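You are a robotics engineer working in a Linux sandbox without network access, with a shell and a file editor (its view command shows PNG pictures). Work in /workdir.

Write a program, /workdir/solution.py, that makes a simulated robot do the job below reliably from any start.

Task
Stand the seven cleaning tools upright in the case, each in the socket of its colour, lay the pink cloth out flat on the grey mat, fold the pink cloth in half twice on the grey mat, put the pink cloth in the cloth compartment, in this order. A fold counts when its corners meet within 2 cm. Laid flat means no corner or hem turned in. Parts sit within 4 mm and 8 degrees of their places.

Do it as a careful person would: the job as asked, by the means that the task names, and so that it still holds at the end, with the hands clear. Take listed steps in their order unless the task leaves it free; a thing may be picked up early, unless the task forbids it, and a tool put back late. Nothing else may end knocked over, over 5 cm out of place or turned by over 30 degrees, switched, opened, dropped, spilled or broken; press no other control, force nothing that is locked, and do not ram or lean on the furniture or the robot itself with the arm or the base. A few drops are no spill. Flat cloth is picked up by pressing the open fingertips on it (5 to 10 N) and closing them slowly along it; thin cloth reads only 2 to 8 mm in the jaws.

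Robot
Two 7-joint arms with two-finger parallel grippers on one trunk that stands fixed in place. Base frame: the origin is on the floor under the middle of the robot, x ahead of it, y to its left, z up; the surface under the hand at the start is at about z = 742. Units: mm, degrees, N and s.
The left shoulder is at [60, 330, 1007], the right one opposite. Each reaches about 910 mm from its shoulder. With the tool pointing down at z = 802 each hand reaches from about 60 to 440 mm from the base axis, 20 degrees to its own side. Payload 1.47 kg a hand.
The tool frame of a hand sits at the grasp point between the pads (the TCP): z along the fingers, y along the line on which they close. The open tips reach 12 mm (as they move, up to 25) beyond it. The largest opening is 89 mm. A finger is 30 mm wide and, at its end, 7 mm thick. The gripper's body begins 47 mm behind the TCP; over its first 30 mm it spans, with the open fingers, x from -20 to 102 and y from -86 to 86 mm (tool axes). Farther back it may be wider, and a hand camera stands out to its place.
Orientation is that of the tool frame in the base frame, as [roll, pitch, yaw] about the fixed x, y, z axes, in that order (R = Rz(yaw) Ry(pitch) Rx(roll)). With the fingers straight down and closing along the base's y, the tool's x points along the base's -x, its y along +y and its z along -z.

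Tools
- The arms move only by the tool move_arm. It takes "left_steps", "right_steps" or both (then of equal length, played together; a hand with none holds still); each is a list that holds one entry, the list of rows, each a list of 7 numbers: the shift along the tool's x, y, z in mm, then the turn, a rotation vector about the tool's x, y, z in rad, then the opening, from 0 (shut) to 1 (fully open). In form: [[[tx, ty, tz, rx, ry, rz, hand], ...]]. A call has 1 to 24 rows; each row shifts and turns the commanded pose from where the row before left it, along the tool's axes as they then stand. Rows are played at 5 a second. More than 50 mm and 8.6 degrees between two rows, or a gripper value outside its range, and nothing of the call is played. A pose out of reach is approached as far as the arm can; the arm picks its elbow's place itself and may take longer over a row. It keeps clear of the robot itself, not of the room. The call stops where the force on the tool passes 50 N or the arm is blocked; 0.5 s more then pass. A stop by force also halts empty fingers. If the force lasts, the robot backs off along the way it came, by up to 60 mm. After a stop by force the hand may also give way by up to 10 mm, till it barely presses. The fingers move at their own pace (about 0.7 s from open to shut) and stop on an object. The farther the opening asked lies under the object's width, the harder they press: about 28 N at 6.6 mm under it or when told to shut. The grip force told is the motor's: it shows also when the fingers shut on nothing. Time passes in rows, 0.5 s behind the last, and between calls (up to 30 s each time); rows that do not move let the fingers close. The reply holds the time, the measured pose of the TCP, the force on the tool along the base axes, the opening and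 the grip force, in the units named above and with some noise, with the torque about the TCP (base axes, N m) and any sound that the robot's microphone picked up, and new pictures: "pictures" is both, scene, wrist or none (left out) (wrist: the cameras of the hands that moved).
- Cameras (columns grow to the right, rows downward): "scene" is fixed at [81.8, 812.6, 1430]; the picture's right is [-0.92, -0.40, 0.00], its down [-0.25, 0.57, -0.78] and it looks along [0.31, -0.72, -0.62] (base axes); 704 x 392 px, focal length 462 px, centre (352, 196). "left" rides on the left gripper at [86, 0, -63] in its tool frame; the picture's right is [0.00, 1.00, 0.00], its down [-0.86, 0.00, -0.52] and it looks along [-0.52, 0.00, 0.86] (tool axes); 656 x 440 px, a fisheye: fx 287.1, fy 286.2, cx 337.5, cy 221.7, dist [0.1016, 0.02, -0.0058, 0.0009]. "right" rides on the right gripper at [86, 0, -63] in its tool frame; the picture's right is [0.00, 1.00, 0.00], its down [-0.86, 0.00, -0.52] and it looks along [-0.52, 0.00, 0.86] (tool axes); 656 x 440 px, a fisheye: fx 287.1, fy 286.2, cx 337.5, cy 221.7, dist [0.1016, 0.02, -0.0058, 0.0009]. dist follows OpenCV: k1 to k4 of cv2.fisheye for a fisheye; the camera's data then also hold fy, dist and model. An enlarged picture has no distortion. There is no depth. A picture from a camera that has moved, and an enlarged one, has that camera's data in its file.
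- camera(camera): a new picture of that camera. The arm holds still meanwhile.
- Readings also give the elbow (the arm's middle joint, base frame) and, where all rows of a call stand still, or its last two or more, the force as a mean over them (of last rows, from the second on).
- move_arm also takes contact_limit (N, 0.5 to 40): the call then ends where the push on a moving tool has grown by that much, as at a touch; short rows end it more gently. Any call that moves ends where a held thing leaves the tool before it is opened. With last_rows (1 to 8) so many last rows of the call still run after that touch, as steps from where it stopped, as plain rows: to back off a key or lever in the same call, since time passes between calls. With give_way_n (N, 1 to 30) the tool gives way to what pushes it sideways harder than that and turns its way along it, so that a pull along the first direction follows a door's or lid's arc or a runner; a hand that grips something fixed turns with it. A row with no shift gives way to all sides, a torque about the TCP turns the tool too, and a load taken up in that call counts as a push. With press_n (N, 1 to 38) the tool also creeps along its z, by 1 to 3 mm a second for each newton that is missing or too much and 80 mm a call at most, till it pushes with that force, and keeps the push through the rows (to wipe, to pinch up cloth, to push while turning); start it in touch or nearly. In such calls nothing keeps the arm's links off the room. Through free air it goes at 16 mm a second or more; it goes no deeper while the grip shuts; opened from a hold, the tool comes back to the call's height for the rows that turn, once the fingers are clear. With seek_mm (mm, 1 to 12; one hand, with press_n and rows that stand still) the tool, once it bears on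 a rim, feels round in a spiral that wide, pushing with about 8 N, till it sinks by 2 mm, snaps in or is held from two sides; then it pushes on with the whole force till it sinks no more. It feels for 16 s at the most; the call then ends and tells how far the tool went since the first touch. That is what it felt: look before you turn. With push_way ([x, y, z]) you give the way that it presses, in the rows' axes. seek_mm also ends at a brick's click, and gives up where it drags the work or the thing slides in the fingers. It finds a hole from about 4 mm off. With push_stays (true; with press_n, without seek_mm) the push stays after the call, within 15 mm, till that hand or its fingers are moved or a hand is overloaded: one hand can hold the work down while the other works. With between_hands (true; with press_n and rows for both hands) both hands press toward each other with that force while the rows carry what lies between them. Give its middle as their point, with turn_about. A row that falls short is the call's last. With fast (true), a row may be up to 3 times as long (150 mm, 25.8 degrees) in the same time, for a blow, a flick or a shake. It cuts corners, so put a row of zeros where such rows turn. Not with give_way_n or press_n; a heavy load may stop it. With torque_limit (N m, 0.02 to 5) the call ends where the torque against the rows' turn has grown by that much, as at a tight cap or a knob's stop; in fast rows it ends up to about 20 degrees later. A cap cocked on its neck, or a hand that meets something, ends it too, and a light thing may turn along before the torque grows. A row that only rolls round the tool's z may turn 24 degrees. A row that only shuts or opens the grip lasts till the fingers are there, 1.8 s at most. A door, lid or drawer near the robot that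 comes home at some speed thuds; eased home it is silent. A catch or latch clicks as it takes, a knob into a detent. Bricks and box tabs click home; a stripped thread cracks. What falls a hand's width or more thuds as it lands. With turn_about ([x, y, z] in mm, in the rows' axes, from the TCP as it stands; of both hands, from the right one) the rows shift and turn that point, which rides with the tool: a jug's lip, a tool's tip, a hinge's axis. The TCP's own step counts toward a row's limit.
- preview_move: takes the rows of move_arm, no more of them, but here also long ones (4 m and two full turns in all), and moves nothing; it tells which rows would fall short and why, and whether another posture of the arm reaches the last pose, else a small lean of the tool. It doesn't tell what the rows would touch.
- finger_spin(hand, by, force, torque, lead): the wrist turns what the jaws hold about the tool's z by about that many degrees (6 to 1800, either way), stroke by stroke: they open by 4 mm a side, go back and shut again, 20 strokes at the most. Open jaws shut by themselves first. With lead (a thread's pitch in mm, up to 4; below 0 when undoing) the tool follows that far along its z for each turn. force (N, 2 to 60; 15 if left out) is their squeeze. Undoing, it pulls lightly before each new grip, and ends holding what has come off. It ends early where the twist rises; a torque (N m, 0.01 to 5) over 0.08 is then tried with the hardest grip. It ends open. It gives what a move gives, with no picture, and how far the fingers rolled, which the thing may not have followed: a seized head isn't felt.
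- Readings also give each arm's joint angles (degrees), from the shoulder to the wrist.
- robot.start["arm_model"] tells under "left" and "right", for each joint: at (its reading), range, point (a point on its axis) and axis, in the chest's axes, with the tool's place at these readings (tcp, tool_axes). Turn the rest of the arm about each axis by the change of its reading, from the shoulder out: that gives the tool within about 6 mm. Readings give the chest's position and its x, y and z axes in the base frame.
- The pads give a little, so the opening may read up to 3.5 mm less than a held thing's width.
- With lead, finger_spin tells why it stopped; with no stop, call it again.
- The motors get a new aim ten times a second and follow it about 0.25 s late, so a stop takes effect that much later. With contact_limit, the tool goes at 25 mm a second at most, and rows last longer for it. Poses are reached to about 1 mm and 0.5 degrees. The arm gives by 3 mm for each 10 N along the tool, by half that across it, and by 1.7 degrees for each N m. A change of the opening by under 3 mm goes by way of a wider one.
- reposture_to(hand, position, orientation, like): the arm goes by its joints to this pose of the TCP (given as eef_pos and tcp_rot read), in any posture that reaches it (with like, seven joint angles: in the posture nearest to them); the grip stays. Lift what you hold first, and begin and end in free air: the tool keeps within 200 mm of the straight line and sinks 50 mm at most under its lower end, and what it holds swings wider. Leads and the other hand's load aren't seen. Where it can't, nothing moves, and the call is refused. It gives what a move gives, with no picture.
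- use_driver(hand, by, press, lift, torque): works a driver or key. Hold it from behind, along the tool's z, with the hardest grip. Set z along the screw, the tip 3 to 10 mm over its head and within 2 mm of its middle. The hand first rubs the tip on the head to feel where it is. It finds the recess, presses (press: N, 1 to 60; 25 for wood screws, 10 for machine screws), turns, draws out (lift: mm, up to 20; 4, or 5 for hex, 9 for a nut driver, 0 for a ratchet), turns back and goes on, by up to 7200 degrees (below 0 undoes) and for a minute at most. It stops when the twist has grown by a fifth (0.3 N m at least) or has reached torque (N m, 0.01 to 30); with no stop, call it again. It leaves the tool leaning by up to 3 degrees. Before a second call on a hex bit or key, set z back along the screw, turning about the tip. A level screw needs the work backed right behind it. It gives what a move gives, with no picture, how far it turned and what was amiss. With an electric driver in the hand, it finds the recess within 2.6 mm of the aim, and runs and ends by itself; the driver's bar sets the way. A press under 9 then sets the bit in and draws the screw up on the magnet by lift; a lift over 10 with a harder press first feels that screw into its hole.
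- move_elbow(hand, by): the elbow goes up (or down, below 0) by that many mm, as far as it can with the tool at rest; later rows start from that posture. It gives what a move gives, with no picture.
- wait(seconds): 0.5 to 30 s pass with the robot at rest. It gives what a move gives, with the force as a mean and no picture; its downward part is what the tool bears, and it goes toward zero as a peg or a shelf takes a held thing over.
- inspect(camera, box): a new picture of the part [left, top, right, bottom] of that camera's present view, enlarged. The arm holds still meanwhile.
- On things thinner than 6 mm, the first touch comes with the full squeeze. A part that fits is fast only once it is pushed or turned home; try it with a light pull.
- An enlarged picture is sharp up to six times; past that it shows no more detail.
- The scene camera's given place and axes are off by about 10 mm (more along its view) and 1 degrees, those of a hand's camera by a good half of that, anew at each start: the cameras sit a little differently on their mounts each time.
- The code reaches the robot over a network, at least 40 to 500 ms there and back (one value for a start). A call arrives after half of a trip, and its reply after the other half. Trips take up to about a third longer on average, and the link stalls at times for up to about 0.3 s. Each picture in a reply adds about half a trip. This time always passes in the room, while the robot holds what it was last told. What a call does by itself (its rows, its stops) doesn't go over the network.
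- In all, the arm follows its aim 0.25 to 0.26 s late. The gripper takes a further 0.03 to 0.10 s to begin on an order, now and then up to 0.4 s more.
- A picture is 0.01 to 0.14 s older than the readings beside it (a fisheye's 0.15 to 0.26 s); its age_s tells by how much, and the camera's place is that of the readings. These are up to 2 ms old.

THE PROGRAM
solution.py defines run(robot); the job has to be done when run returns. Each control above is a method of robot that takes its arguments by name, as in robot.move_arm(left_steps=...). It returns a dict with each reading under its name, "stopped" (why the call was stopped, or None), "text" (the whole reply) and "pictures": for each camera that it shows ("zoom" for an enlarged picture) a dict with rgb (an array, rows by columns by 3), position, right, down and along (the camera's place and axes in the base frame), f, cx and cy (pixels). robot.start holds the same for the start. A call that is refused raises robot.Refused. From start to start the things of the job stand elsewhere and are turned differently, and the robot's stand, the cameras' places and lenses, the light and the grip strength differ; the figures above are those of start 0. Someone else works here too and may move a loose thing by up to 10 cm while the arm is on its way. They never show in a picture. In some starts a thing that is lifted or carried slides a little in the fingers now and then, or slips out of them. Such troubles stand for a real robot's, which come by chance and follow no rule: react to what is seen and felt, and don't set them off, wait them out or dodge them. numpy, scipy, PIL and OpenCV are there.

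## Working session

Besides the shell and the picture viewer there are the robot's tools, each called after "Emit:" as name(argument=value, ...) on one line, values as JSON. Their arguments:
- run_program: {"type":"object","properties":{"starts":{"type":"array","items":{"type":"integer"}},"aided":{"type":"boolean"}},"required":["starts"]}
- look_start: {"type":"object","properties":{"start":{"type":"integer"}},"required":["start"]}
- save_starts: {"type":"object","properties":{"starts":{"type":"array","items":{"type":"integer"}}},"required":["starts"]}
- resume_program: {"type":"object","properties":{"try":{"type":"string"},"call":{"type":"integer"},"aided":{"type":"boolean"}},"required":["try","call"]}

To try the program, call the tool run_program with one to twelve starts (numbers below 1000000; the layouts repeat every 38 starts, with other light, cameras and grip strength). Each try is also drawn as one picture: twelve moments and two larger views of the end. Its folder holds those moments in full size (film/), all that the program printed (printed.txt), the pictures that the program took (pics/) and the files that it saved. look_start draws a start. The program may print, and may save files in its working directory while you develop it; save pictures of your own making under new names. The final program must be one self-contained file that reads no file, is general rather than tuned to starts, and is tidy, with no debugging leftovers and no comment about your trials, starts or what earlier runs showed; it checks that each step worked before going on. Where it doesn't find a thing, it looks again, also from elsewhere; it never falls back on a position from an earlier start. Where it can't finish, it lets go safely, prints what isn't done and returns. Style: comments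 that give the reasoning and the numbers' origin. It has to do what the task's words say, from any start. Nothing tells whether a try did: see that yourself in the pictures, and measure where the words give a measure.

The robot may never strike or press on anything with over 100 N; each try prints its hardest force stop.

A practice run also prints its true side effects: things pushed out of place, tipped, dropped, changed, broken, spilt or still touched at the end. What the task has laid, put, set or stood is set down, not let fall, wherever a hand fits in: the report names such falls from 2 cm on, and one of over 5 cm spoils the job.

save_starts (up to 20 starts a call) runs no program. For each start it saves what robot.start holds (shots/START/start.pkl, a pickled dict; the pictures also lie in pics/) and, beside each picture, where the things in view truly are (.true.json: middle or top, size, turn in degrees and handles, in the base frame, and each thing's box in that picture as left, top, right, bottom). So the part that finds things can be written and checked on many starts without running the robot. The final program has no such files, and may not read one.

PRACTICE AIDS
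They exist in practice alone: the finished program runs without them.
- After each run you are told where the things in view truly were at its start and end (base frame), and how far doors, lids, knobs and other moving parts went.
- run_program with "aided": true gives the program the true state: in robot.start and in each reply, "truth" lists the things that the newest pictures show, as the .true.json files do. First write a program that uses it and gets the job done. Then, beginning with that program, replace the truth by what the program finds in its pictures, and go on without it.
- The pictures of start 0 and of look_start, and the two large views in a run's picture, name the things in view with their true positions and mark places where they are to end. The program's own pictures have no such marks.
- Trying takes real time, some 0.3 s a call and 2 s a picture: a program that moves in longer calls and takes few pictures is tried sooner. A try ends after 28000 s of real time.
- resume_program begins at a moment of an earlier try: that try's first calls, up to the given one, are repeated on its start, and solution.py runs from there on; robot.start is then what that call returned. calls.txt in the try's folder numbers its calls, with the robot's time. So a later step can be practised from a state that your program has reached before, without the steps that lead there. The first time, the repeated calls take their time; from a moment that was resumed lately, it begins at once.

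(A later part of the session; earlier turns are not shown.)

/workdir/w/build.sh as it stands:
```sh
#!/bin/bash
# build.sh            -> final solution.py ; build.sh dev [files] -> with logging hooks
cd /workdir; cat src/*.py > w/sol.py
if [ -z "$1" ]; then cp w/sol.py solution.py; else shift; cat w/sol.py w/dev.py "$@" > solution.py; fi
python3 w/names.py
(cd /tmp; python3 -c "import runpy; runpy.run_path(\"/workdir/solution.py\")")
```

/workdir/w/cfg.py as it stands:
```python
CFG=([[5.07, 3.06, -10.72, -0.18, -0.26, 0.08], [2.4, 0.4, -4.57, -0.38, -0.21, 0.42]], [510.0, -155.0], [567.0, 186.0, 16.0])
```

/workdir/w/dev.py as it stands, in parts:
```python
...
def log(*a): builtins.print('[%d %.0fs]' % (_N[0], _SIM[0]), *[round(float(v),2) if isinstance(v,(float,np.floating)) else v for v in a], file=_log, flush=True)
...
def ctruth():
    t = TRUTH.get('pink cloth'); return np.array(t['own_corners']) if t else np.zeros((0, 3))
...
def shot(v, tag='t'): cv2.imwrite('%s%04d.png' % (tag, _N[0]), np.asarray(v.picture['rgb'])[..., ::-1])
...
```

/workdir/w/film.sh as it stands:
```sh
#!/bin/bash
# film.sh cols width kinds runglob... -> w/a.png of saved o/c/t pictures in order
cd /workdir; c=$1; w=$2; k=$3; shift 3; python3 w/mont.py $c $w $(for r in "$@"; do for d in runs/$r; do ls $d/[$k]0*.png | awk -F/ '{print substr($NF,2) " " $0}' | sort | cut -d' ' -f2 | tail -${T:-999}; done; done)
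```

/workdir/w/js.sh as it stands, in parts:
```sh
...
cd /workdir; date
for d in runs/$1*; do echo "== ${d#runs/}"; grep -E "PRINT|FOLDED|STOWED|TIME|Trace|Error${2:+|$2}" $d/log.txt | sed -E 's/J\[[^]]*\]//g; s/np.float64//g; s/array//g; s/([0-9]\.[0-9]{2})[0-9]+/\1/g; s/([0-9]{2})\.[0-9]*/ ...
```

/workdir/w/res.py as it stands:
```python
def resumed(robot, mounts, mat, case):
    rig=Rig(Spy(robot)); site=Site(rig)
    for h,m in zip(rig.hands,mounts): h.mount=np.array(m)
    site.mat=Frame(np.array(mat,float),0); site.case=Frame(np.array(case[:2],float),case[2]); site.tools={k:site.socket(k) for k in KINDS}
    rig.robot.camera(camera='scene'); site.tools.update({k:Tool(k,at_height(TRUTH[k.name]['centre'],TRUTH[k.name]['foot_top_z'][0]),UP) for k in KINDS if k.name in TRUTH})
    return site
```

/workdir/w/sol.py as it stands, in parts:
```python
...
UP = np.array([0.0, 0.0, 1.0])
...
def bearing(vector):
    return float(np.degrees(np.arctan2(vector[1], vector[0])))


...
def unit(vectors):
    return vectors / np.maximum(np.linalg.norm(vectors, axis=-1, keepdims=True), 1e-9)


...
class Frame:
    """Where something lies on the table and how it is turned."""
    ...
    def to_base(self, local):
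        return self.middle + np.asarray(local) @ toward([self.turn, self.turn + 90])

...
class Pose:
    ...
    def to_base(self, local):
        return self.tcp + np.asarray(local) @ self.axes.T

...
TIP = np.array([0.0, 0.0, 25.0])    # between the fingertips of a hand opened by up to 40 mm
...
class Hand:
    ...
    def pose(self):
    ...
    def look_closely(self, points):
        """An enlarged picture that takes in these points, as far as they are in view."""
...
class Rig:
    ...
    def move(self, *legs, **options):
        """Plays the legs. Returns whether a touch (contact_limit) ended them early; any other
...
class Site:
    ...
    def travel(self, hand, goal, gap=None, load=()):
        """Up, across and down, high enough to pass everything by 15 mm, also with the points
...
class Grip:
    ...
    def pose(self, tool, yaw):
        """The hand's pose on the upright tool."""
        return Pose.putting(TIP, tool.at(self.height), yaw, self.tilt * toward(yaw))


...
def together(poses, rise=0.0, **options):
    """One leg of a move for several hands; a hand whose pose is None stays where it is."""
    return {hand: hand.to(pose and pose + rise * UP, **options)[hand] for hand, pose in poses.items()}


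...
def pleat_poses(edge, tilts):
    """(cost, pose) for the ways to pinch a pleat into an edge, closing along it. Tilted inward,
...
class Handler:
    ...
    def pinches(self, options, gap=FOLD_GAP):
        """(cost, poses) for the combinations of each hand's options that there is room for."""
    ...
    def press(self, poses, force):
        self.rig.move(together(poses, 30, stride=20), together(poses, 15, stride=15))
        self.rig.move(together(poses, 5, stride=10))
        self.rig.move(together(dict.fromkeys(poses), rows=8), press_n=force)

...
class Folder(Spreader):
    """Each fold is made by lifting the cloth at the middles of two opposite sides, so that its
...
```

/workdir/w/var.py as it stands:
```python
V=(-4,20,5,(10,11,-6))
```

View /workdir/w/a.png

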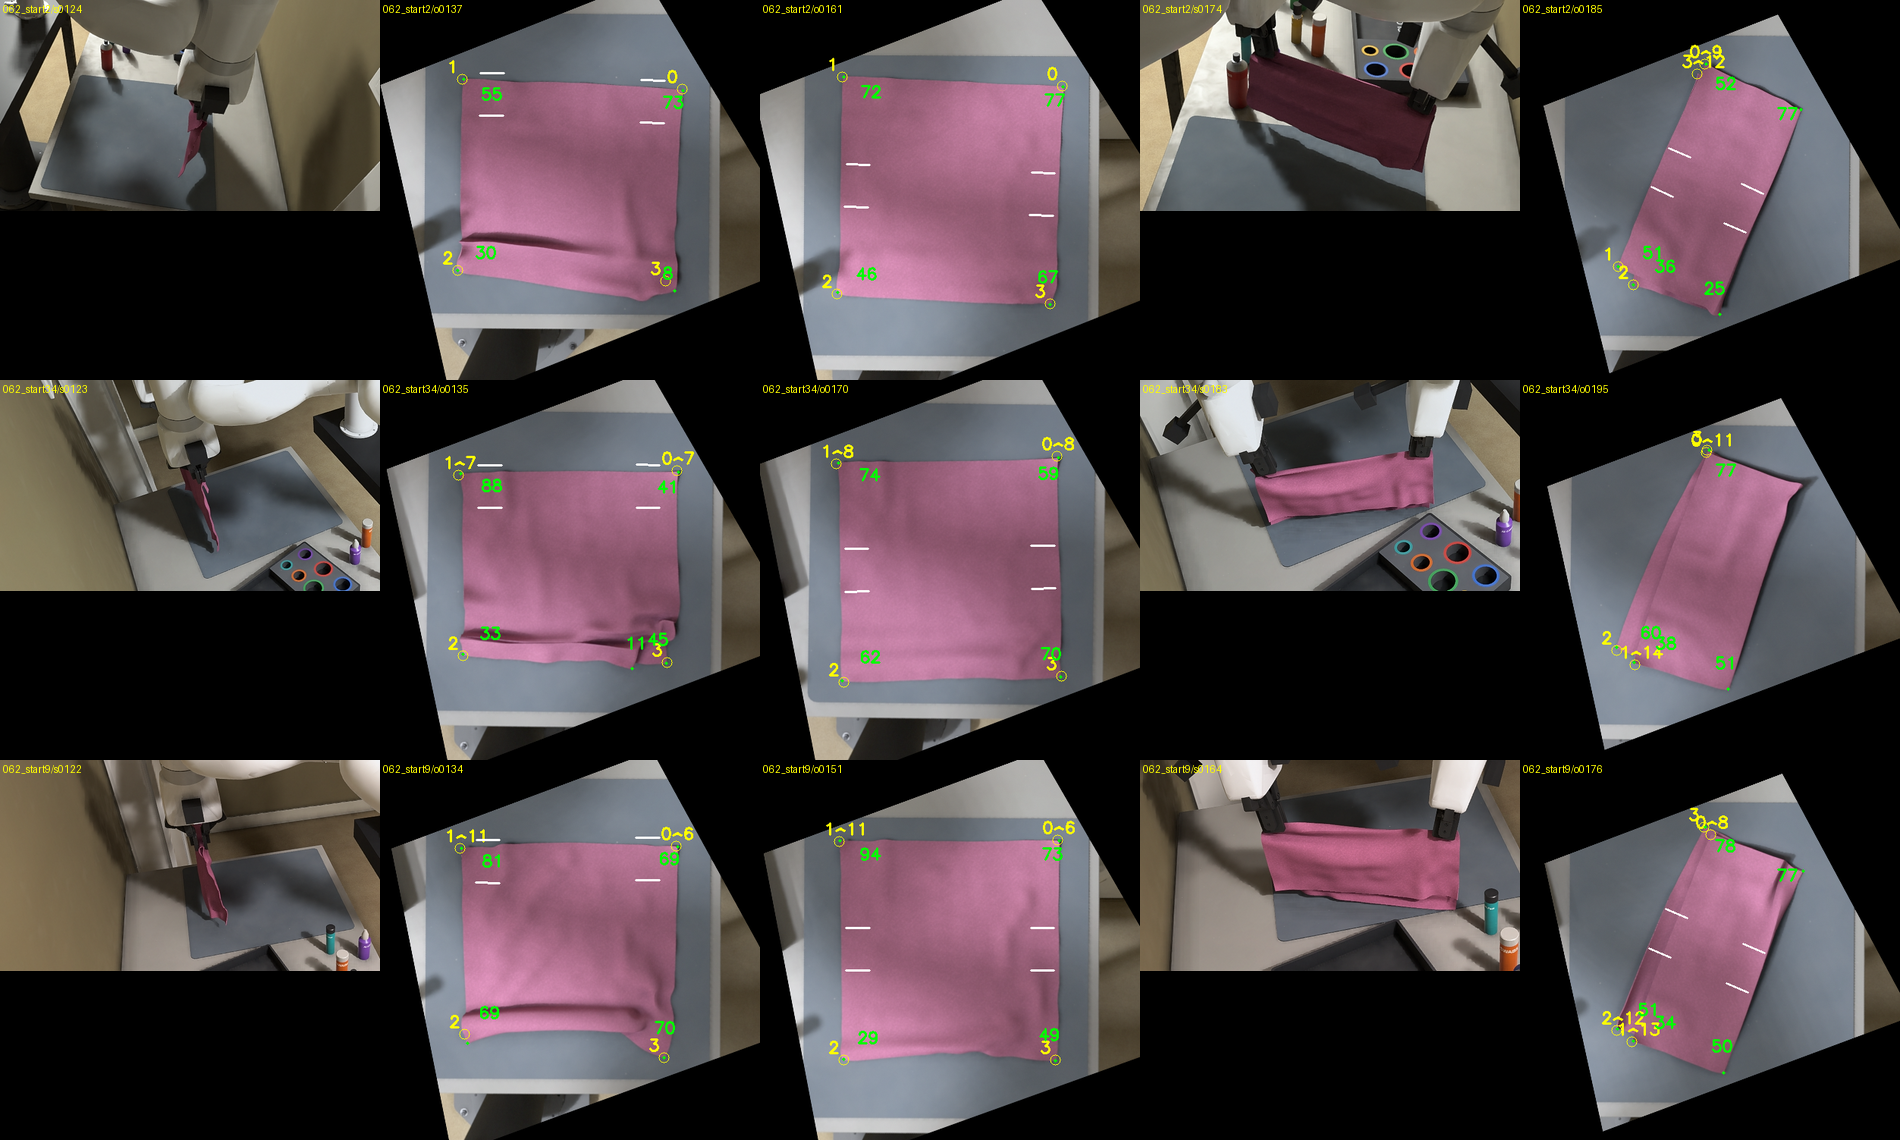

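```bash
cd /workdir; for s in 2 34 9; do echo == $s; awk '/ fold 1/{f=1} f&&/press_n|pinched|hang/{print} /FOLDED/{f=0}' runs/062_start$s/log.txt | sed -E 's/J\[[^]]*\]//g; s/ +/ /g' | cut -c1-330; done; ls runs/062_start{2,34,9}/t*.png | tr '\n' ' '| sed 's/runs.062_start//g'
```

```text
== 2
[170 332s] . e_arm 8 {'press_n': 8.0} 4r L [535.9 -39.8 768.7] F[-1.2 3.1 8.2] M[ -5 -13 -5] rot[11.8 -0.2] g46.4/2 R [ 525.1 -279.9 769.3] F[-2.6 -1. 8.8] M[-2 9 6] rot[-11.9 -0.3] g43.9/2 
[171 340s] . e_arm 12 {'press_n': 8.0} 18r L [539.8 -41.1 770.4] F[3.1 0. 8.6] M[11 -8 3] rot[12.3 -1.4] g6.3/4 R [ 527. -279. 770.6] F[ 1.7 -0.8 7.2] M[ 6 11 -7] rot[-11.9 -0.3] g6.7/6 
[172 341s] pinched l 2.3 corner [-36.5 103.5 17.8]
[172 341s] pinched r 2.3 corner [ 34.3 -108.6 19.9]
[174 346s] hang max 31 [[200, -142, 26], [212, 131, 18], [193, 147, 38], [197, -124, 27]] top 155.0
== 34
[179 358s] . e_arm 8 {'press_n': 8.0} 5r L [489.9 -30.7 769.1] F[-1.9 4.2 7.3] M[ -8 -16 -1] rot[11.3 0.1] g45.4/2 R [ 495.5 -275.4 769.4] F[-2.8 -3.1 9.2] M[-13 13 -1] rot[-12.2 0.1] g45.8/2 
[180 367s] . e_arm 12 {'press_n': 8.0} 28r L [492.9 -32.6 770.7] F[1.5 1.8 9.1] M[ 5 -9 5] rot[12. -0.5] g5.2/6 R [ 495.9 -274.2 770.7] F[-1.8 -0.4 7.6] M[-3 6 2] rot[-12.2 -0.1] g3.5/8 
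[181 369s] pinched l 2.3 corner [ -22.5 -105.5 16.4]
[181 369s] pinched r 3.1 corner [ 27.2 -103.1 16. ]
[183 374s] hang max 31 [[215, -138, 33], [212, 134, 27], [197, 128, 1], [209, -138, 20]] top 148.0
== 9
[160 317s] . e_arm 8 {'press_n': 8.0} 6r L [535.2 -39. 769.2] F[-1.8 2.9 7.8] M[-20 -18 0] rot[11.8 0.1] g45.3/2 R [ 535.1 -282.4 768.9] F[-2.3 -1.5 7. ] M[-13 11 2] rot[-11.8 -0.3] g45.5/1 
[161 326s] . e_arm 12 {'press_n': 8.0} 23r L [536.2 -41.7 770.6] F[-1.3 0. 8.7] M[-4 -9 -1] rot[12.4 -0.4] g6.7/4 R [ 537.9 -281.2 770.8] F[1.9 0.1 7.7] M[ 3 8 -8] rot[-12. -1.2] g2.4/28 
[162 328s] pinched l 2.5 corner [ -23.2 -104.6 13.4]
[162 328s] pinched r 2.4 corner [ 27. -105.5 18.4]
[164 333s] hang max 40 [[216, -136, 31], [212, 134, 29], [206, 130, 3], [178, -139, 18]] top 150.0ls: cannot access 'runs/062_start2/t*.png': No such file or directory
ls: cannot access 'runs/062_start34/t*.png': No such file or directory
ls: cannot access 'runs/062_start9/t*.png': No such file or directory
```

```bash
cd /workdir; for s in 1 22 27 6 4 7; do echo == $s; grep -E "\] hang|pinched" runs/062_start$s/log.txt | head -6| cut -c1-150; done; R=runs/062_start; ls ${R}{4,7,20}/o*png | tr '\n' ' ' | sed 's/runs.062_start//g'; python3 w/mont.py 5 380 ${R}4/o0{061,113,138,162,236}.png ${R}7/o0{061,111,135,175,193}.png ${R}20/o0{060,091,135,162,189}.png
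```

```text
== 1
[79 145s] pinched r 3.0 corner [27.1 24.5 20. ]
[83 154s] hang max 112 [[476, 6, 234], [508, -42, 128], [471, 52, 178], [425, -6, 329]] top 402.0
[96 189s] pinched l 2.1 corner [-20.8 -20.7  17.1]
[101 200s] hang max 75 [[188, 47, 112], [194, -148, 202], [215, -7, 67], [198, 163, 189]] top 256.0
[117 239s] pinched l 2.7 corner [-29.2   4.2  11. ]
[121 248s] hang max 114 [[190, -95, 93], [228, 68, 28], [216, 122, 216], [216, -137, 196]] top 265.0
== 22
[80 133s] pinched r 3.7 corner [ -6.5 -26.9  25.7]
[85 143s] hang max 82 [[463, -8, 187], [453, -62, 125], [518, 40, 175], [444, 19, 338]] top 390.0
[98 175s] pinched l 2.5 corner [-2.4 -8.  23.3]
[103 186s] hang max 72 [[206, 17, 75], [178, -118, 208], [250, -39, 90], [240, 125, 197]] top 251.0
[120 218s] pinched l 2.8 corner [-27.6   0.2  13.4]
[124 225s] hang max 0 [[196, -144, 42], [224, 96, 31], [225, 123, 217], [192, -114, 205]] top 254.0
== 27
[80 150s] pinched r 3.1 corner [-9.5 -9.2 16.5]
[84 159s] hang max 97 [[437, 13, 180], [468, 17, 89], [510, -51, 181], [432, 5, 353]] top 401.0
[97 195s] pinched l 2.8 corner [-29.4  22.9  16. ]
[101 204s] hang max 63 [[211, -6, 92], [245, -147, 194], [230, 43, 57], [218, 151, 210]] top 259.0
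[117 238s] pinched l 2.5 corner [-25.5  17.4  15.3]
[121 248s] hang max 0 [[179, -134, 44], [231, 95, 17], [214, 126, 206], [207, -133, 214]] top 261.0
== 6
[80 149s] pinched r 3.5 corner [ 4.6 30.1 26.5]
[84 159s] hang max 119 [[436, 38, 182], [506, -38, 87], [508, 44, 174], [439, 23, 343]] top 394.0
[97 197s] pinched l 2.4 corner [-22.3  28.6  22.6]
[103 209s] hang max 77 [[210, 9, 101], [230, -123, 191], [268, 22, 52], [221, 136, 194]] top 253.0
[119 243s] pinched l 2.7 corner [-22.6   2.8 -13.2]
[124 254s] hang max 0 [[220, -155, 46], [226, 104, 32], [199, 125, 192], [207, -119, 199]] top 258.0
== 4
[81 127s] pinched l 1.9 corner [-37.1 -15.7   9.7]
[86 135s] hang max 110 [[444, 38, 169], [461, -49, 104], [499, 5, 177], [412, 26, 363]] top 377.0
[101 168s] pinched r 2.8 corner [-11.6  13.8  12.4]
[105 176s] hang max 66 [[200, 2, 92], [240, -142, 208], [243, 15, 43], [208, 188, 210]] top 238.0
[122 212s] pinched r 2.4 corner [-10.1  24.4  31.7]
[126 220s] hang max 0 [[201, -130, 41], [228, 99, 36], [211, 119, 191], [220, -152, 211]] top 244.0
== 7
[80 149s] pinched r 2.7 corner [-26.  -10.6  23.6]
[85 160s] hang max 104 [[453, 5, 160], [510, -30, 83], [471, 29, 160], [415, 1, 340]] top 383.0
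[98 197s] pinched l 2.6 corner [-9.9 33.4 23.4]
[103 208s] hang max 32 [[239, 3, 93], [242, -143, 188], [251, 19, 67], [215, 179, 199]] top 248.0
[119 242s] pinched l 3.7 corner [-10.6   0.2   2.2]
[123 251s] hang max 31 [[217, 96, 229], [233, 103, 29], [205, 110, 204], [190, -119, 225]] top 252.0
20/o0056.png 20/o0060.png 20/o0087.png 20/o0091.png 20/o0131.png 20/o0135.png 20/o0161.png 20/o0182.png 20/o0189.png 20/o0193.png 4/o0057.png 4/o0061.png 4/o0093.png 4/o0114.png 4/o0138.png 4/o0145.png 4/o0162.png 4/o0166.png 4/o0202.png 4/o0219.png 4/o0236.png 7/o0057.png 7/o0061.png 7/o0090.png 7/o0111.png 7/o0135.png 7/o0139.png 7/o0175.png 7/o0193.png Traceback (most recent call last):
  File "/workdir/w/mont.py", line 24, in <module>
    mont([f for s in sys.argv[3:] for f in expand(s)],'w/a.png',int(sys.argv[1]),int(sys.argv[2]))
    ~~~~^^^^^^^^^^^^^^^^^^^^^^^^^^^^^^^^^^^^^^^^^^^^^^^^^^^^^^^^^^^^^^^^^^^^^^^^^^^^^^^^^^^^^^^^^^
  File "/workdir/w/mont.py", line 5, in mont
    ims=[Image.open(f).convert('RGB') for f in files]
         ~~~~~~~~~~^^^
    fp = builtins.open(filename, "rb")
FileNotFoundError: [Errno 2] No such file or directory: 'runs/062_start4/o0113.png'
```

```bash
cd /workdir; R=runs/062_start; python3 w/mont.py 5 380 ${R}4/o0{061,114,138,162,236}.png ${R}7/o0{061,111,135,175,193}.png ${R}20/o0{060,091}.png ${R}{1,22,27}/o0061.png
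```

```text
(no output)
```

View /workdir/w/a.png

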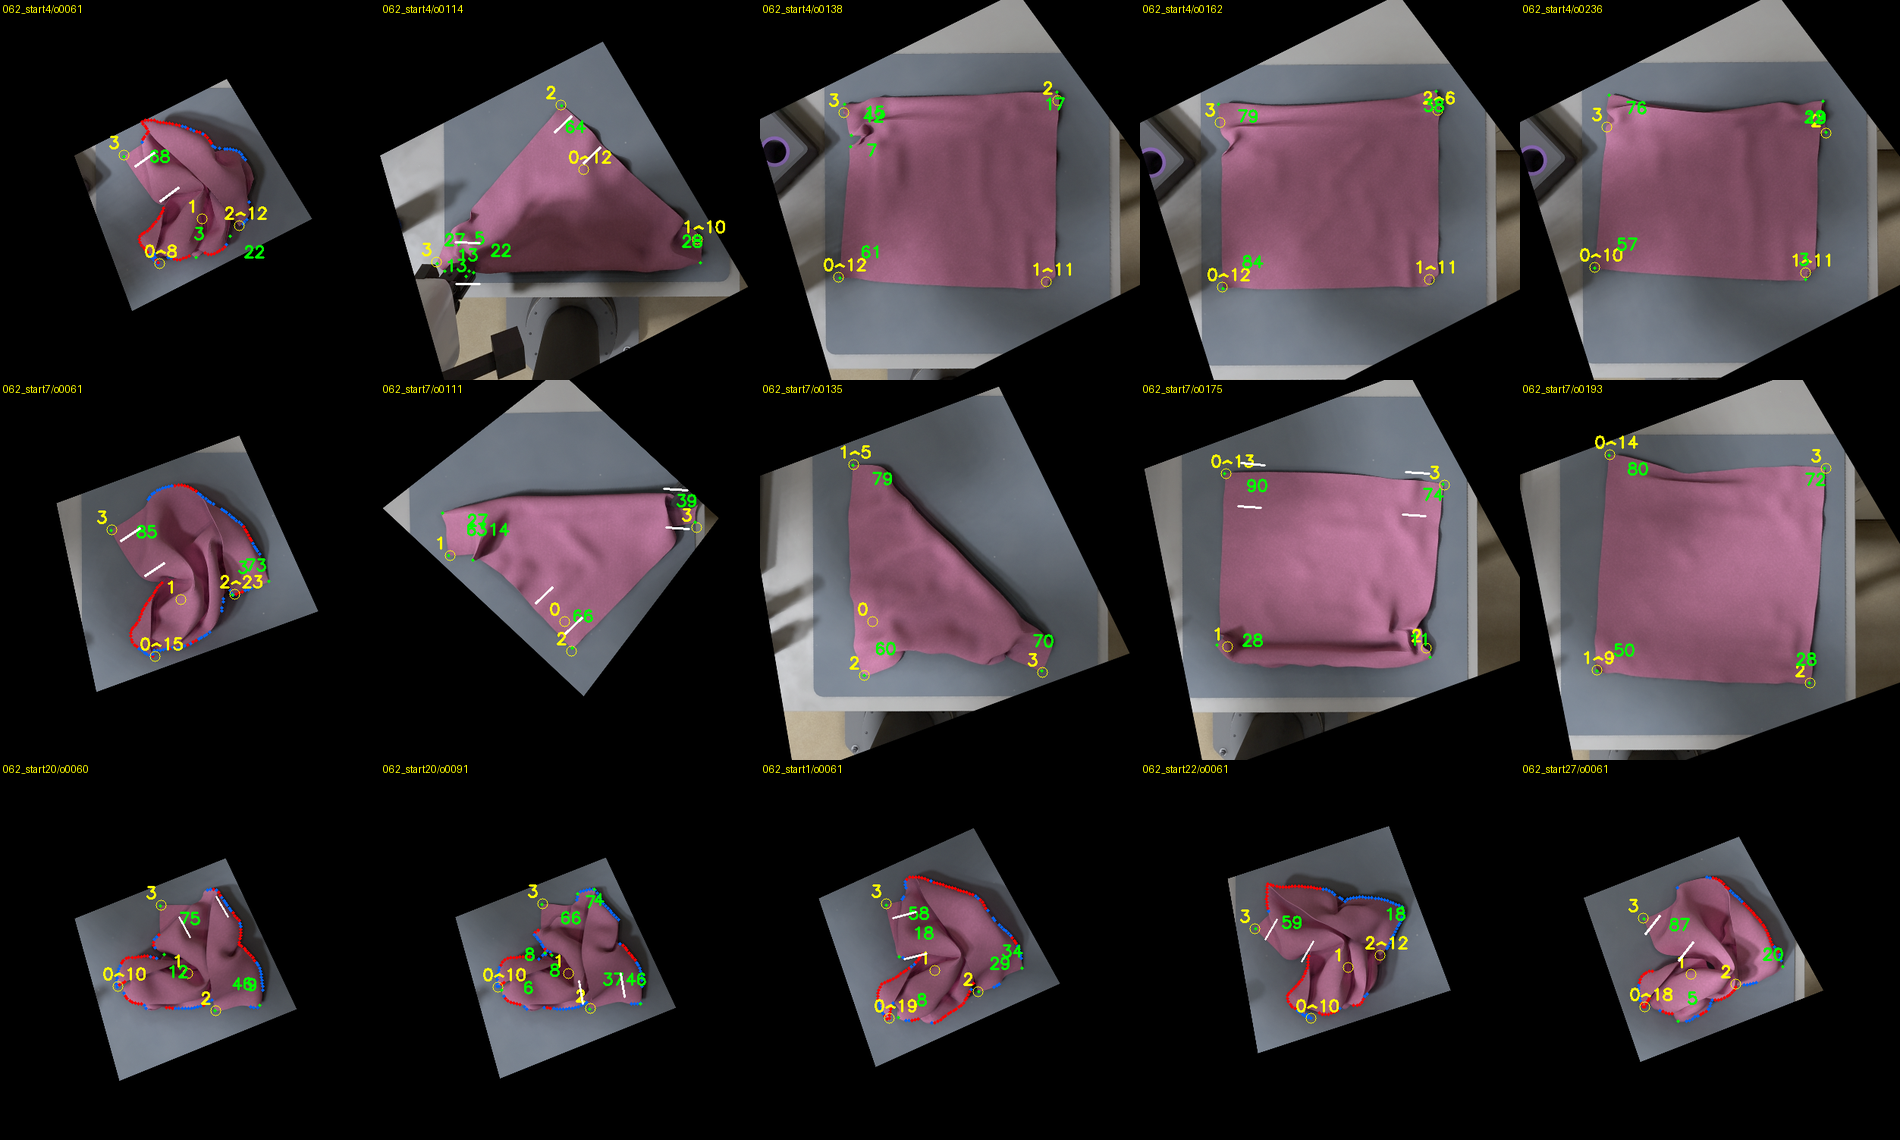

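```bash
cd /workdir; cat w/res.py w/exp11.py w/mkcfg.py w/cfg.py; cat w/exp13.py | head -40
```

```text
def resumed(robot, mounts, mat, case):
    rig=Rig(Spy(robot)); site=Site(rig)
    for h,m in zip(rig.hands,mounts): h.mount=np.array(m)
    site.mat=Frame(np.array(mat,float),0); site.case=Frame(np.array(case[:2],float),case[2]); site.tools={k:site.socket(k) for k in KINDS}
    rig.robot.camera(camera='scene'); site.tools.update({k:Tool(k,at_height(TRUTH[k.name]['centre'],TRUTH[k.name]['foot_top_z'][0]),UP) for k in KINDS if k.name in TRUTH})
    return site
def run(robot):
    site=resumed(robot,*CFG); f=Folder(site); rig=site.rig
    try:
        for i in range(3):
            if f.step(): break
    except Exception:
        log(traceback.format_exc())
"""mkcfg.py RUN_startS -> w/cfg.py with the mounts, mat and case of that run (for resume experiments)"""
import sys,re; sys.path.insert(0,'/workdir/w'); from tab import truth
r=sys.argv[1]; T=truth(int(r.split('start')[1])%38); C=T['black kit case']
m=[eval(x) for x in re.findall(r'\] mount (\[[^]]*\])',open(f'/workdir/runs/{r}/log.txt').read())][:2]
open('/workdir/w/cfg.py','w').write('CFG=%r\n'%((m,T.get('grey mat',{'top':[660,-255]})['top'][:2],C['centre'][:2]+[C['yaw']]),))
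CFG=([[5.07, 3.06, -10.72, -0.18, -0.26, 0.08], [2.4, 0.4, -4.57, -0.38, -0.21, 0.42]], [510.0, -155.0], [567.0, 186.0, 16.0])
def run(robot):
    site=resumed(robot,*CFG); f=Folder(site); rig=site.rig; L,R=rig.hands
    try:
        rig.robot.camera(camera='scene'); C=ctruth(); poses={}; E={}; G={}
        for h,far,near,d,(off,gap,ins,tilt) in ((L,C[1],C[2],137.7,V[0]),(R,C[0],C[3],139.3,V[1])):
            u=unit((near-far)[:2]); e=Frame(far[:2]+(d-off)*u,bearing(u)+90*h.side); e=Frame(e.to_base((2*(h is L)+ins,0)),e.turn); E[h]=e,far,near; G[h]=gap
            poses[h]=min(f.pinches({h:pleat_poses(e,(tilt,))}),key=lambda x:x[0])[1][h]
        for h in (R,L): site.travel(h,poses[h]+60*UP,G[h])
        f.press(poses,FORCE); log('STAGE',V,FORCE,PULL)
        rig.move({h:h.to(h.pose+at_height(-PULL*toward(E[h][0].turn),0),gap=0,rows=10)[h] for h in poses},together(dict.fromkeys(poses),rows=2),press_n=FORCE)
        c={h:h.pose for h in poses}; rig.move(together(c,10,stride=5),together(c,30,stride=15)); rig.settle()
        for h in poses: shot(h.look(),'t'+h.name[0])
        C=ctruth(); log('STAGE lifted',L.gap,length(C[[1,2]]-L.tip),R.gap,length(C[[0,3]]-R.tip))
    except Exception:
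        log(traceback.format_exc())
```

```bash
cd /workdir; python3 w/mkcfg.py 034_start7; cat > w/exp15.py <<'E'
def study(f,TRIALS,pairs=((1,2),(0,3))):
    site=f.site; rig=site.rig; L,R=rig.hands
    def now(): rig.robot.camera(camera='scene'); return ctruth()
    for d,offs,gap,tilt,ins,force in TRIALS:
        C=now(); poses={}; U={}
        for h,(a,b),off in zip((L,R),pairs,offs):
            u=unit((C[b]-C[a])[:2]); e=Frame(C[a][:2]+(d+off)*u,bearing(u)+90*h.side); e=Frame(e.to_base((ins,0)),e.turn); U[h]=u,a,b
            poses[h]=min(f.pinches({h:pleat_poses(e,(tilt,))}),key=lambda x:x[0])[1][h]
        for h in (R,L): site.travel(h,poses[h]+45*UP,gap)
        f.press(poses,force); C1=now(); T1={h:h.tip for h in poses}
        rig.move(together(dict.fromkeys(poses),gap=0,rows=10),together(dict.fromkeys(poses),rows=2),press_n=force)
        C2=now(); T2={h:h.tip for h in poses}; G={h:h.gap for h in poses}
        for h in poses: shot(h.look_closely(h.pose.to_base(TIP+np.array([[-20,-45,-35],[30,45,10]]))),'t')
        c={h:h.pose for h in poses}; rig.move(together(c,14,stride=5),together(dict.fromkeys(poses),rows=2)); C3=now()
        for h,(u,a,b) in U.items():
            log('STUDY',h.name[0],'gap',gap,'tilt',tilt,'ins',ins,'F',force,'at %.1f'%((T1[h]-C1[a])[:2]@u-d),'moved',np.array([(C2[a]-C1[a])[:2]@u,-(C2[b]-C1[b])[:2]@u]),'drift %.1f'%((T2[h]-T1[h])[:2]@u),
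                'in %.1f %.1f'%(d-(T2[h]-C2[a])[:2]@u,d-(h.tip-C3[a])[:2]@u),'g',G[h],h.gap)
        rig.move(together(c,5,stride=5)); rig.move(together(dict.fromkeys(poses),rows=5),press_n=5)
        rig.move(together(dict.fromkeys(poses),gap=75,rows=8),press_n=5); rig.move(together({h:h.pose for h in poses},45,stride=15))
def run(robot):
    site=resumed(robot,*CFG)
    try: study(Folder(site),TRIALS)
    except Exception: log(traceback.format_exc())
E
echo 'TRIALS=[(210,(4,-4),56,12,0,8),(140,(-4,4),56,12,0,8),(70,(6,-6),56,12,0,8)]' > w/var.py; w/build.sh dev w/cfg.py w/res.py w/var.py w/exp15.py
```

```text
(no output)
```

Emit:
resume_program(try="034_start7", call=138, aided=true)

```text
start 7: the program ran to its end; ended at 391 s after 61 calls; force stops 0; side effects: none; picture: runs/063_start7/film.png
truly, at the start (base frame, mm): black kit case middle [618.0, 244.0, 755.0], turned -94.0 degrees; blue screen spray middle [405.0, 447.0, 788.0], turned 42.0 degrees; red air duster middle [441.0, 161.0, 792.0], turned -107.0 degrees; purple dropper bottle middle [427.0, 94.0, 779.0], turned -81.0 degrees; yellow keyboard brush middle [385.0, 283.0, 783.0], turned -88.0 degrees; green gel pot middle [462.0, 235.0, 768.0], turned 141.0 degrees; orange swab tube middle [383.0, 205.0, 782.0], turned 174.0 degrees; teal lens pen middle [472.0, 94.0, 778.0], turned 41.0 degrees; pink cloth middle [587.0, -113.0, 760.0], its own corners [[494.0, -69.0, 757.0], [564.0, -99.0, 743.0], [570.0, -166.0, 765.0], [652.0, -12.0, 743.0]], 32% lying open; grey mat top [560.0, -155.0, 742.0], turned -90.0 degrees; cloth compartment top [615.0, 189.0, 746.0], turned -94.0 degrees
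truly, at the end (base frame, mm): black kit case middle [618.0, 244.0, 755.0], turned -94.0 degrees; blue screen spray middle [405.0, 447.0, 788.0], turned 42.0 degrees; red air duster middle [441.0, 161.0, 792.0], turned -107.0 degrees; purple dropper bottle middle [427.0, 94.0, 779.0], turned -81.0 degrees; yellow keyboard brush middle [385.0, 283.0, 783.0], turned -88.0 degrees; green gel pot middle [462.0, 235.0, 768.0], turned 141.0 degrees; orange swab tube middle [383.0, 205.0, 782.0], turned 174.0 degrees; teal lens pen middle [472.0, 94.0, 778.0], turned 41.0 degrees; pink cloth middle [538.0, -149.0, 749.0], its own corners [[655.0, -268.0, 749.0], [637.0, -32.0, 753.0], [430.0, -17.0, 743.0], [448.0, -290.0, 743.0]], 69% lying open; grey mat top [560.0, -155.0, 742.0], turned -90.0 degrees; cloth compartment top [615.0, 189.0, 746.0], turned -94.0 degrees; light switch rocker middle [886.0, -330.0, 1143.0], turned to 7.0 degrees (shut -7.0, open 7.0)
truly, parts that move: light switch rocker turns from -7 (shut) to 7 (open) degrees: 7 at the start, 7 to 7 on the way, 7 at the end
```

```bash
cd /workdir; grep -E "STUDY|Error" runs/063*/log.txt; w/film.sh 3 500 t '063*'
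```

```text
[19 306s] STUDY l gap 56 tilt 12 ins 0 F 8 at 4.2 moved [22.5 23. ] drift 0.2 in 18.1 19.2 g 5.3 3.6
[19 306s] STUDY r gap 56 tilt 12 ins 0 F 8 at -7.5 moved [30.1 26.3] drift 0.7 in 36.9 36.0 g 3.0 3.0
[38 345s] STUDY l gap 56 tilt 12 ins 0 F 8 at -4.4 moved [28.9 28.3] drift 2.1 in 31.2 31.7 g 2.8 2.8
[38 345s] STUDY r gap 56 tilt 12 ins 0 F 8 at 3.0 moved [15.  21.6] drift -1.9 in 13.9 16.4 g 4.4 2.5
[57 382s] STUDY l gap 56 tilt 12 ins 0 F 8 at 5.2 moved [20.3  1. ] drift -3.6 in 18.7 18.2 g 3.2 3.2
[57 382s] STUDY r gap 56 tilt 12 ins 0 F 8 at -8.6 moved [23.3 -0.9] drift -3.4 in 35.3 50.0 g 4.3 3.3
```

View /workdir/w/a.png

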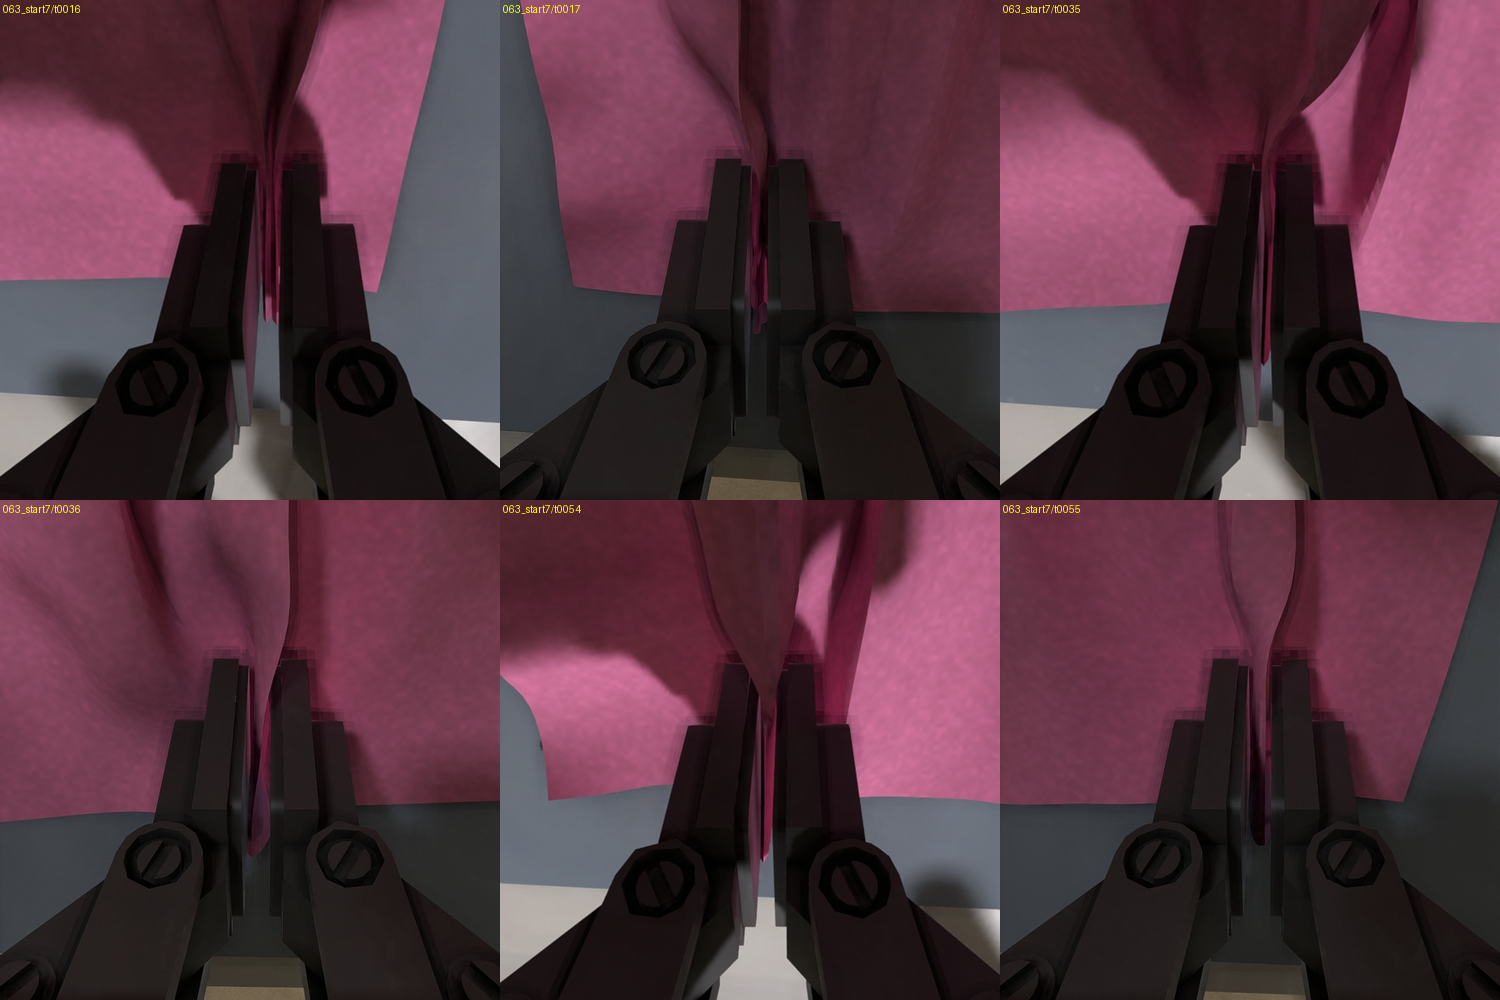

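```bash
cd /workdir; for s in 2 34 9; do echo == $s; awk '/outline/{o=$0} / fold 1/{print o; f=1} f&&/e_arm/{print} /FOLDED/{f=0}' runs/062_start$s/log.txt | sed -E 's/J\[[^]]*\]//g; s/ +/ /g' | cut -c1-230; done
```

```text
== 2
[161 310s] outline area 1.01 open 1.0 top 752.0 truth [[661, -302, 743], [672, -25, 745], [399, -18, 743], [386, -287, 743]]
[162 315s] . e_arm 1 2r R [ 442.1 -180.4 1076.9] F[ 0. 0. -0.6] g88.8/0 
[163 320s] . e_arm 19 3r R [ 525.7 -298.9 839.1] F[ 0.2 0. -0.2] g45.2/0 
[164 320s] . e_arm 1 1r L [ 357.6 500.3 1029.6] F[-0.1 -0.2 0.3] g88.6/0 
[165 325s] . e_arm 19 3r L [534.8 -23.7 837.1] F[-0.2 0.2 0.3] g45.0/0 
[168 328s] . e_arm 4 1r L [538.3 -37.6 783.1] F[ 0.1 -0.4 0.9] g45.0/0 R [ 523.5 -283.7 782.9] F[-0.8 -0.5 -0.1] g45.2/0 
[169 329s] . e_arm 2 1r L [534.8 -38.9 771.6] F[-0.1 -0.3 0.4] g45.0/0 R [ 525.1 -280.4 774.6] F[0.7 0.2 0.1] g45.2/0 
[170 332s] . e_arm 8 {'press_n': 8.0} 4r L [535.9 -39.8 768.7] F[-1.2 3.1 8.2] M[ -5 -13 -5] rot[11.8 -0.2] g46.4/2 R [ 525.1 -279.9 769.3] F[-2.6 -1. 8.8] M[-2 9 6] rot[-11.9 -0.3] g43.9/2 
[171 340s] . e_arm 12 {'press_n': 8.0} 18r L [539.8 -41.1 770.4] F[3.1 0. 8.6] M[11 -8 3] rot[12.3 -1.4] g6.3/4 R [ 527. -279. 770.6] F[ 1.7 -0.8 7.2] M[ 6 11 -7] rot[-11.9 -0.3] g6.7/6 
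[172 341s] . e_arm 4 5r L [536. -40.3 792.9] F[-0.6 0.2 0.3] g2.3/22 R [ 524.8 -279. 794.4] F[-0.4 0. -0.4] g2.3/22 
[173 346s] . e_arm 20 14r L [444.7 29.1 907.7] F[ 1.7 -1.8 0. ] g2.3/22 R [671.2 -55.1 907.8] F[-1.7 0.1 0.7] g2.3/22 
[175 348s] . e_arm 4 4r L [444.9 30.1 907.7] F[ 2.7 -1.3 0.1] g2.3/22 R [671.7 -54.9 907.9] F[-2.5 0.4 -0.2] g2.3/22 
[176 354s] . e_arm 24 20r L [ 370.5 -177.3 777. ] F[ 3.1 -0.7 -0.4] g2.3/22 R [ 599.3 -261.9 775.7] F[-1.8 0.4 0.5] g2.3/22 
[177 356s] . e_arm 8 6r L [ 358.1 -218.2 786. ] F[-0.4 -0.3 -0.9] g19.7/0 R [ 584.3 -299.8 786.6] F[ 0.2 0.6 -0.6] g20.4/0 
[178 358s] . e_arm 4 2r L [ 358.5 -215.9 866.4] F[ 0.5 -1.3 0.7] g19.7/0 R [ 582.4 -299.5 865.4] F[-0.1 0.3 -0.3] g20.4/0 
== 34
[170 336s] outline area 1.01 open 1.0 top 750.0 truth [[631, -286, 750], [622, -12, 750], [348, -19, 743], [356, -294, 743]]
[171 340s] . e_arm 1 2r R [ 445.1 -178.4 1080.2] F[0. 0.4 0.7] g88.8/0 
[172 345s] . e_arm 19 3r R [ 492.1 -291.5 838.2] F[1. 1.6 0. ] g44.5/0 
[173 346s] . e_arm 1 1r L [ 360.8 500.3 1030.2] F[ 0.5 -0.3 0. ] g88.5/0 
[174 351s] . e_arm 19 3r L [487.6 -15.6 838.6] F[-0.2 -0.2 0.3] g45.1/0 
[177 354s] . e_arm 4 1r L [490.6 -30.9 784.4] F[ 0.4 -0.1 -0.2] g45.1/0 R [ 492.9 -276.9 782.7] F[-0.2 0.3 -0.3] g44.5/0 
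[178 355s] . e_arm 2 2r L [490. -28.9 771.4] F[0.1 0. 0.4] g45.1/0 R [ 494.8 -275.1 772.1] F[-0.7 1. -0.1] g44.5/0 
[179 358s] . e_arm 8 {'press_n': 8.0} 5r L [489.9 -30.7 769.1] F[-1.9 4.2 7.3] M[ -8 -16 -1] rot[11.3 0.1] g45.4/2 R [ 495.5 -275.4 769.4] F[-2.8 -3.1 9.2] M[-13 13 -1] rot[-12.2 0.1] g45.8/2 
[180 367s] . e_arm 12 {'press_n': 8.0} 28r L [492.9 -32.6 770.7] F[1.5 1.8 9.1] M[ 5 -9 5] rot[12. -0.5] g5.2/6 R [ 495.9 -274.2 770.7] F[-1.8 -0.4 7.6] M[-3 6 2] rot[-12.2 -0.1] g3.5/8 
[181 369s] . e_arm 4 5r L [489.8 -31.3 795.1] F[ 0.3 -0.6 0.2] g2.3/28 R [ 494.8 -274.3 796. ] F[-1.2 1.5 -0.3] g3.1/6 
[182 374s] . e_arm 20 14r L [444.7 29.1 907. ] F[ 0.2 -0.1 0.4] g2.1/28 R [671.5 -54.7 906.5] F[-1.7 1.2 0.7] g3.1/6 
[184 376s] . e_arm 4 4r L [444.4 30.8 907.6] F[ 2.8 -0.1 0.4] g2.1/28 R [672.6 -54.2 908.5] F[-3. 0.9 -0.8] g3.1/6 
[185 381s] . e_arm 24 16r L [ 369.4 -175.7 775. ] F[ 2.3 -2.1 -0.2] g2.1/28 R [ 602. -258.6 774.7] F[-2.8 1.7 -0.5] g3.1/6 
[186 384s] . e_arm 8 5r L [ 357.4 -216.2 784.7] F[ 0. -0.3 0.1] g20.3/0 R [ 585.1 -298.4 785.5] F[ 0.1 -0.2 -1.4] g19.9/0 
[187 386s] . e_arm 4 1r L [ 359.1 -216.9 865.1] F[ 0.4 -1.1 -0.8] g20.3/0 R [ 584.3 -296.3 864.9] F[-0.1 -0.1 0.2] g19.9/0 
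== 9
[151 295s] outline area 0.99 open 0.98 top 756.0 truth [[670, -295, 748], [667, -24, 753], [394, -26, 743], [394, -294, 743]]
[152 299s] . e_arm 1 1r R [ 448. -184.3 1080.5] F[-0.2 0.2 0.3] g88.9/0 
[153 304s] . e_arm 19 3r R [ 535.9 -295.9 837.6] F[-0.7 0.1 -0.3] g44.9/0 
[154 306s] . e_arm 1 1r L [ 354.6 497.4 1030.3] F[ 0.7 -0.7 0.2] g88.7/0 
[155 310s] . e_arm 19 3r L [537.8 -24.9 840.8] F[-1.2 -1.1 -0.3] g44.7/0 
[158 314s] . e_arm 4 1r L [534.3 -39.9 783.1] F[-0.3 -0.1 0.4] g44.7/0 R [ 534. -283. 783.2] F[ 0.1 0.1 -0.1] g44.9/0 
[159 315s] . e_arm 2 1r L [534.3 -38.2 772.5] F[ 0.4 -0.1 0.6] g44.7/0 R [ 534.1 -283.2 773.1] F[0. 0.3 0.7] g44.9/0 
[160 317s] . e_arm 8 {'press_n': 8.0} 6r L [535.2 -39. 769.2] F[-1.8 2.9 7.8] M[-20 -18 0] rot[11.8 0.1] g45.3/2 R [ 535.1 -282.4 768.9] F[-2.3 -1.5 7. ] M[-13 11 2] rot[-11.8 -0.3] g45.5/1 
[161 326s] . e_arm 12 {'press_n': 8.0} 23r L [536.2 -41.7 770.6] F[-1.3 0. 8.7] M[-4 -9 -1] rot[12.4 -0.4] g6.7/4 R [ 537.9 -281.2 770.8] F[1.9 0.1 7.7] M[ 3 8 -8] rot[-12. -1.2] g2.4/28 
[162 328s] . e_arm 4 5r L [535.3 -40.4 795.3] F[ 0.3 -0.5 -0.3] g2.5/28 R [ 534.1 -281.8 795.2] F[-0.1 0.4 0.3] g2.4/28 
[163 333s] . e_arm 20 17r L [446.5 26.5 907.4] F[ 0.7 0.2 -0.2] g2.5/28 R [674.5 -56.6 905.4] F[-0.1 -0.2 0.3] g2.4/28 
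[165 335s] . e_arm 4 4r L [445.9 27.8 908.2] F[ 0.7 -0.7 -0.1] g2.5/27 R [673.5 -57.7 908.6] F[ 0. 1.1 -0.4] g2.4/28 
[166 340s] . e_arm 24 22r L [ 372.2 -179.4 773.9] F[ 0.8 -0.5 0.1] g2.5/28 R [ 601.7 -261.1 774.1] F[-0.4 1. 0.7] g2.4/28 
[167 343s] . e_arm 8 6r L [ 361.4 -219.3 785.3] F[-0.1 -0.5 -0.7] g19.7/0 R [ 583.7 -299.8 782.5] F[0.2 0.2 0.7] g19.6/0 
[168 345s] . e_arm 4 2r L [ 360.1 -219.3 864.2] F[-0.8 -0.6 -0.5] g19.7/0 R [ 585.4 -300.7 862.6] F[ 0. 0.3 -0.2] g19.6/0 
```

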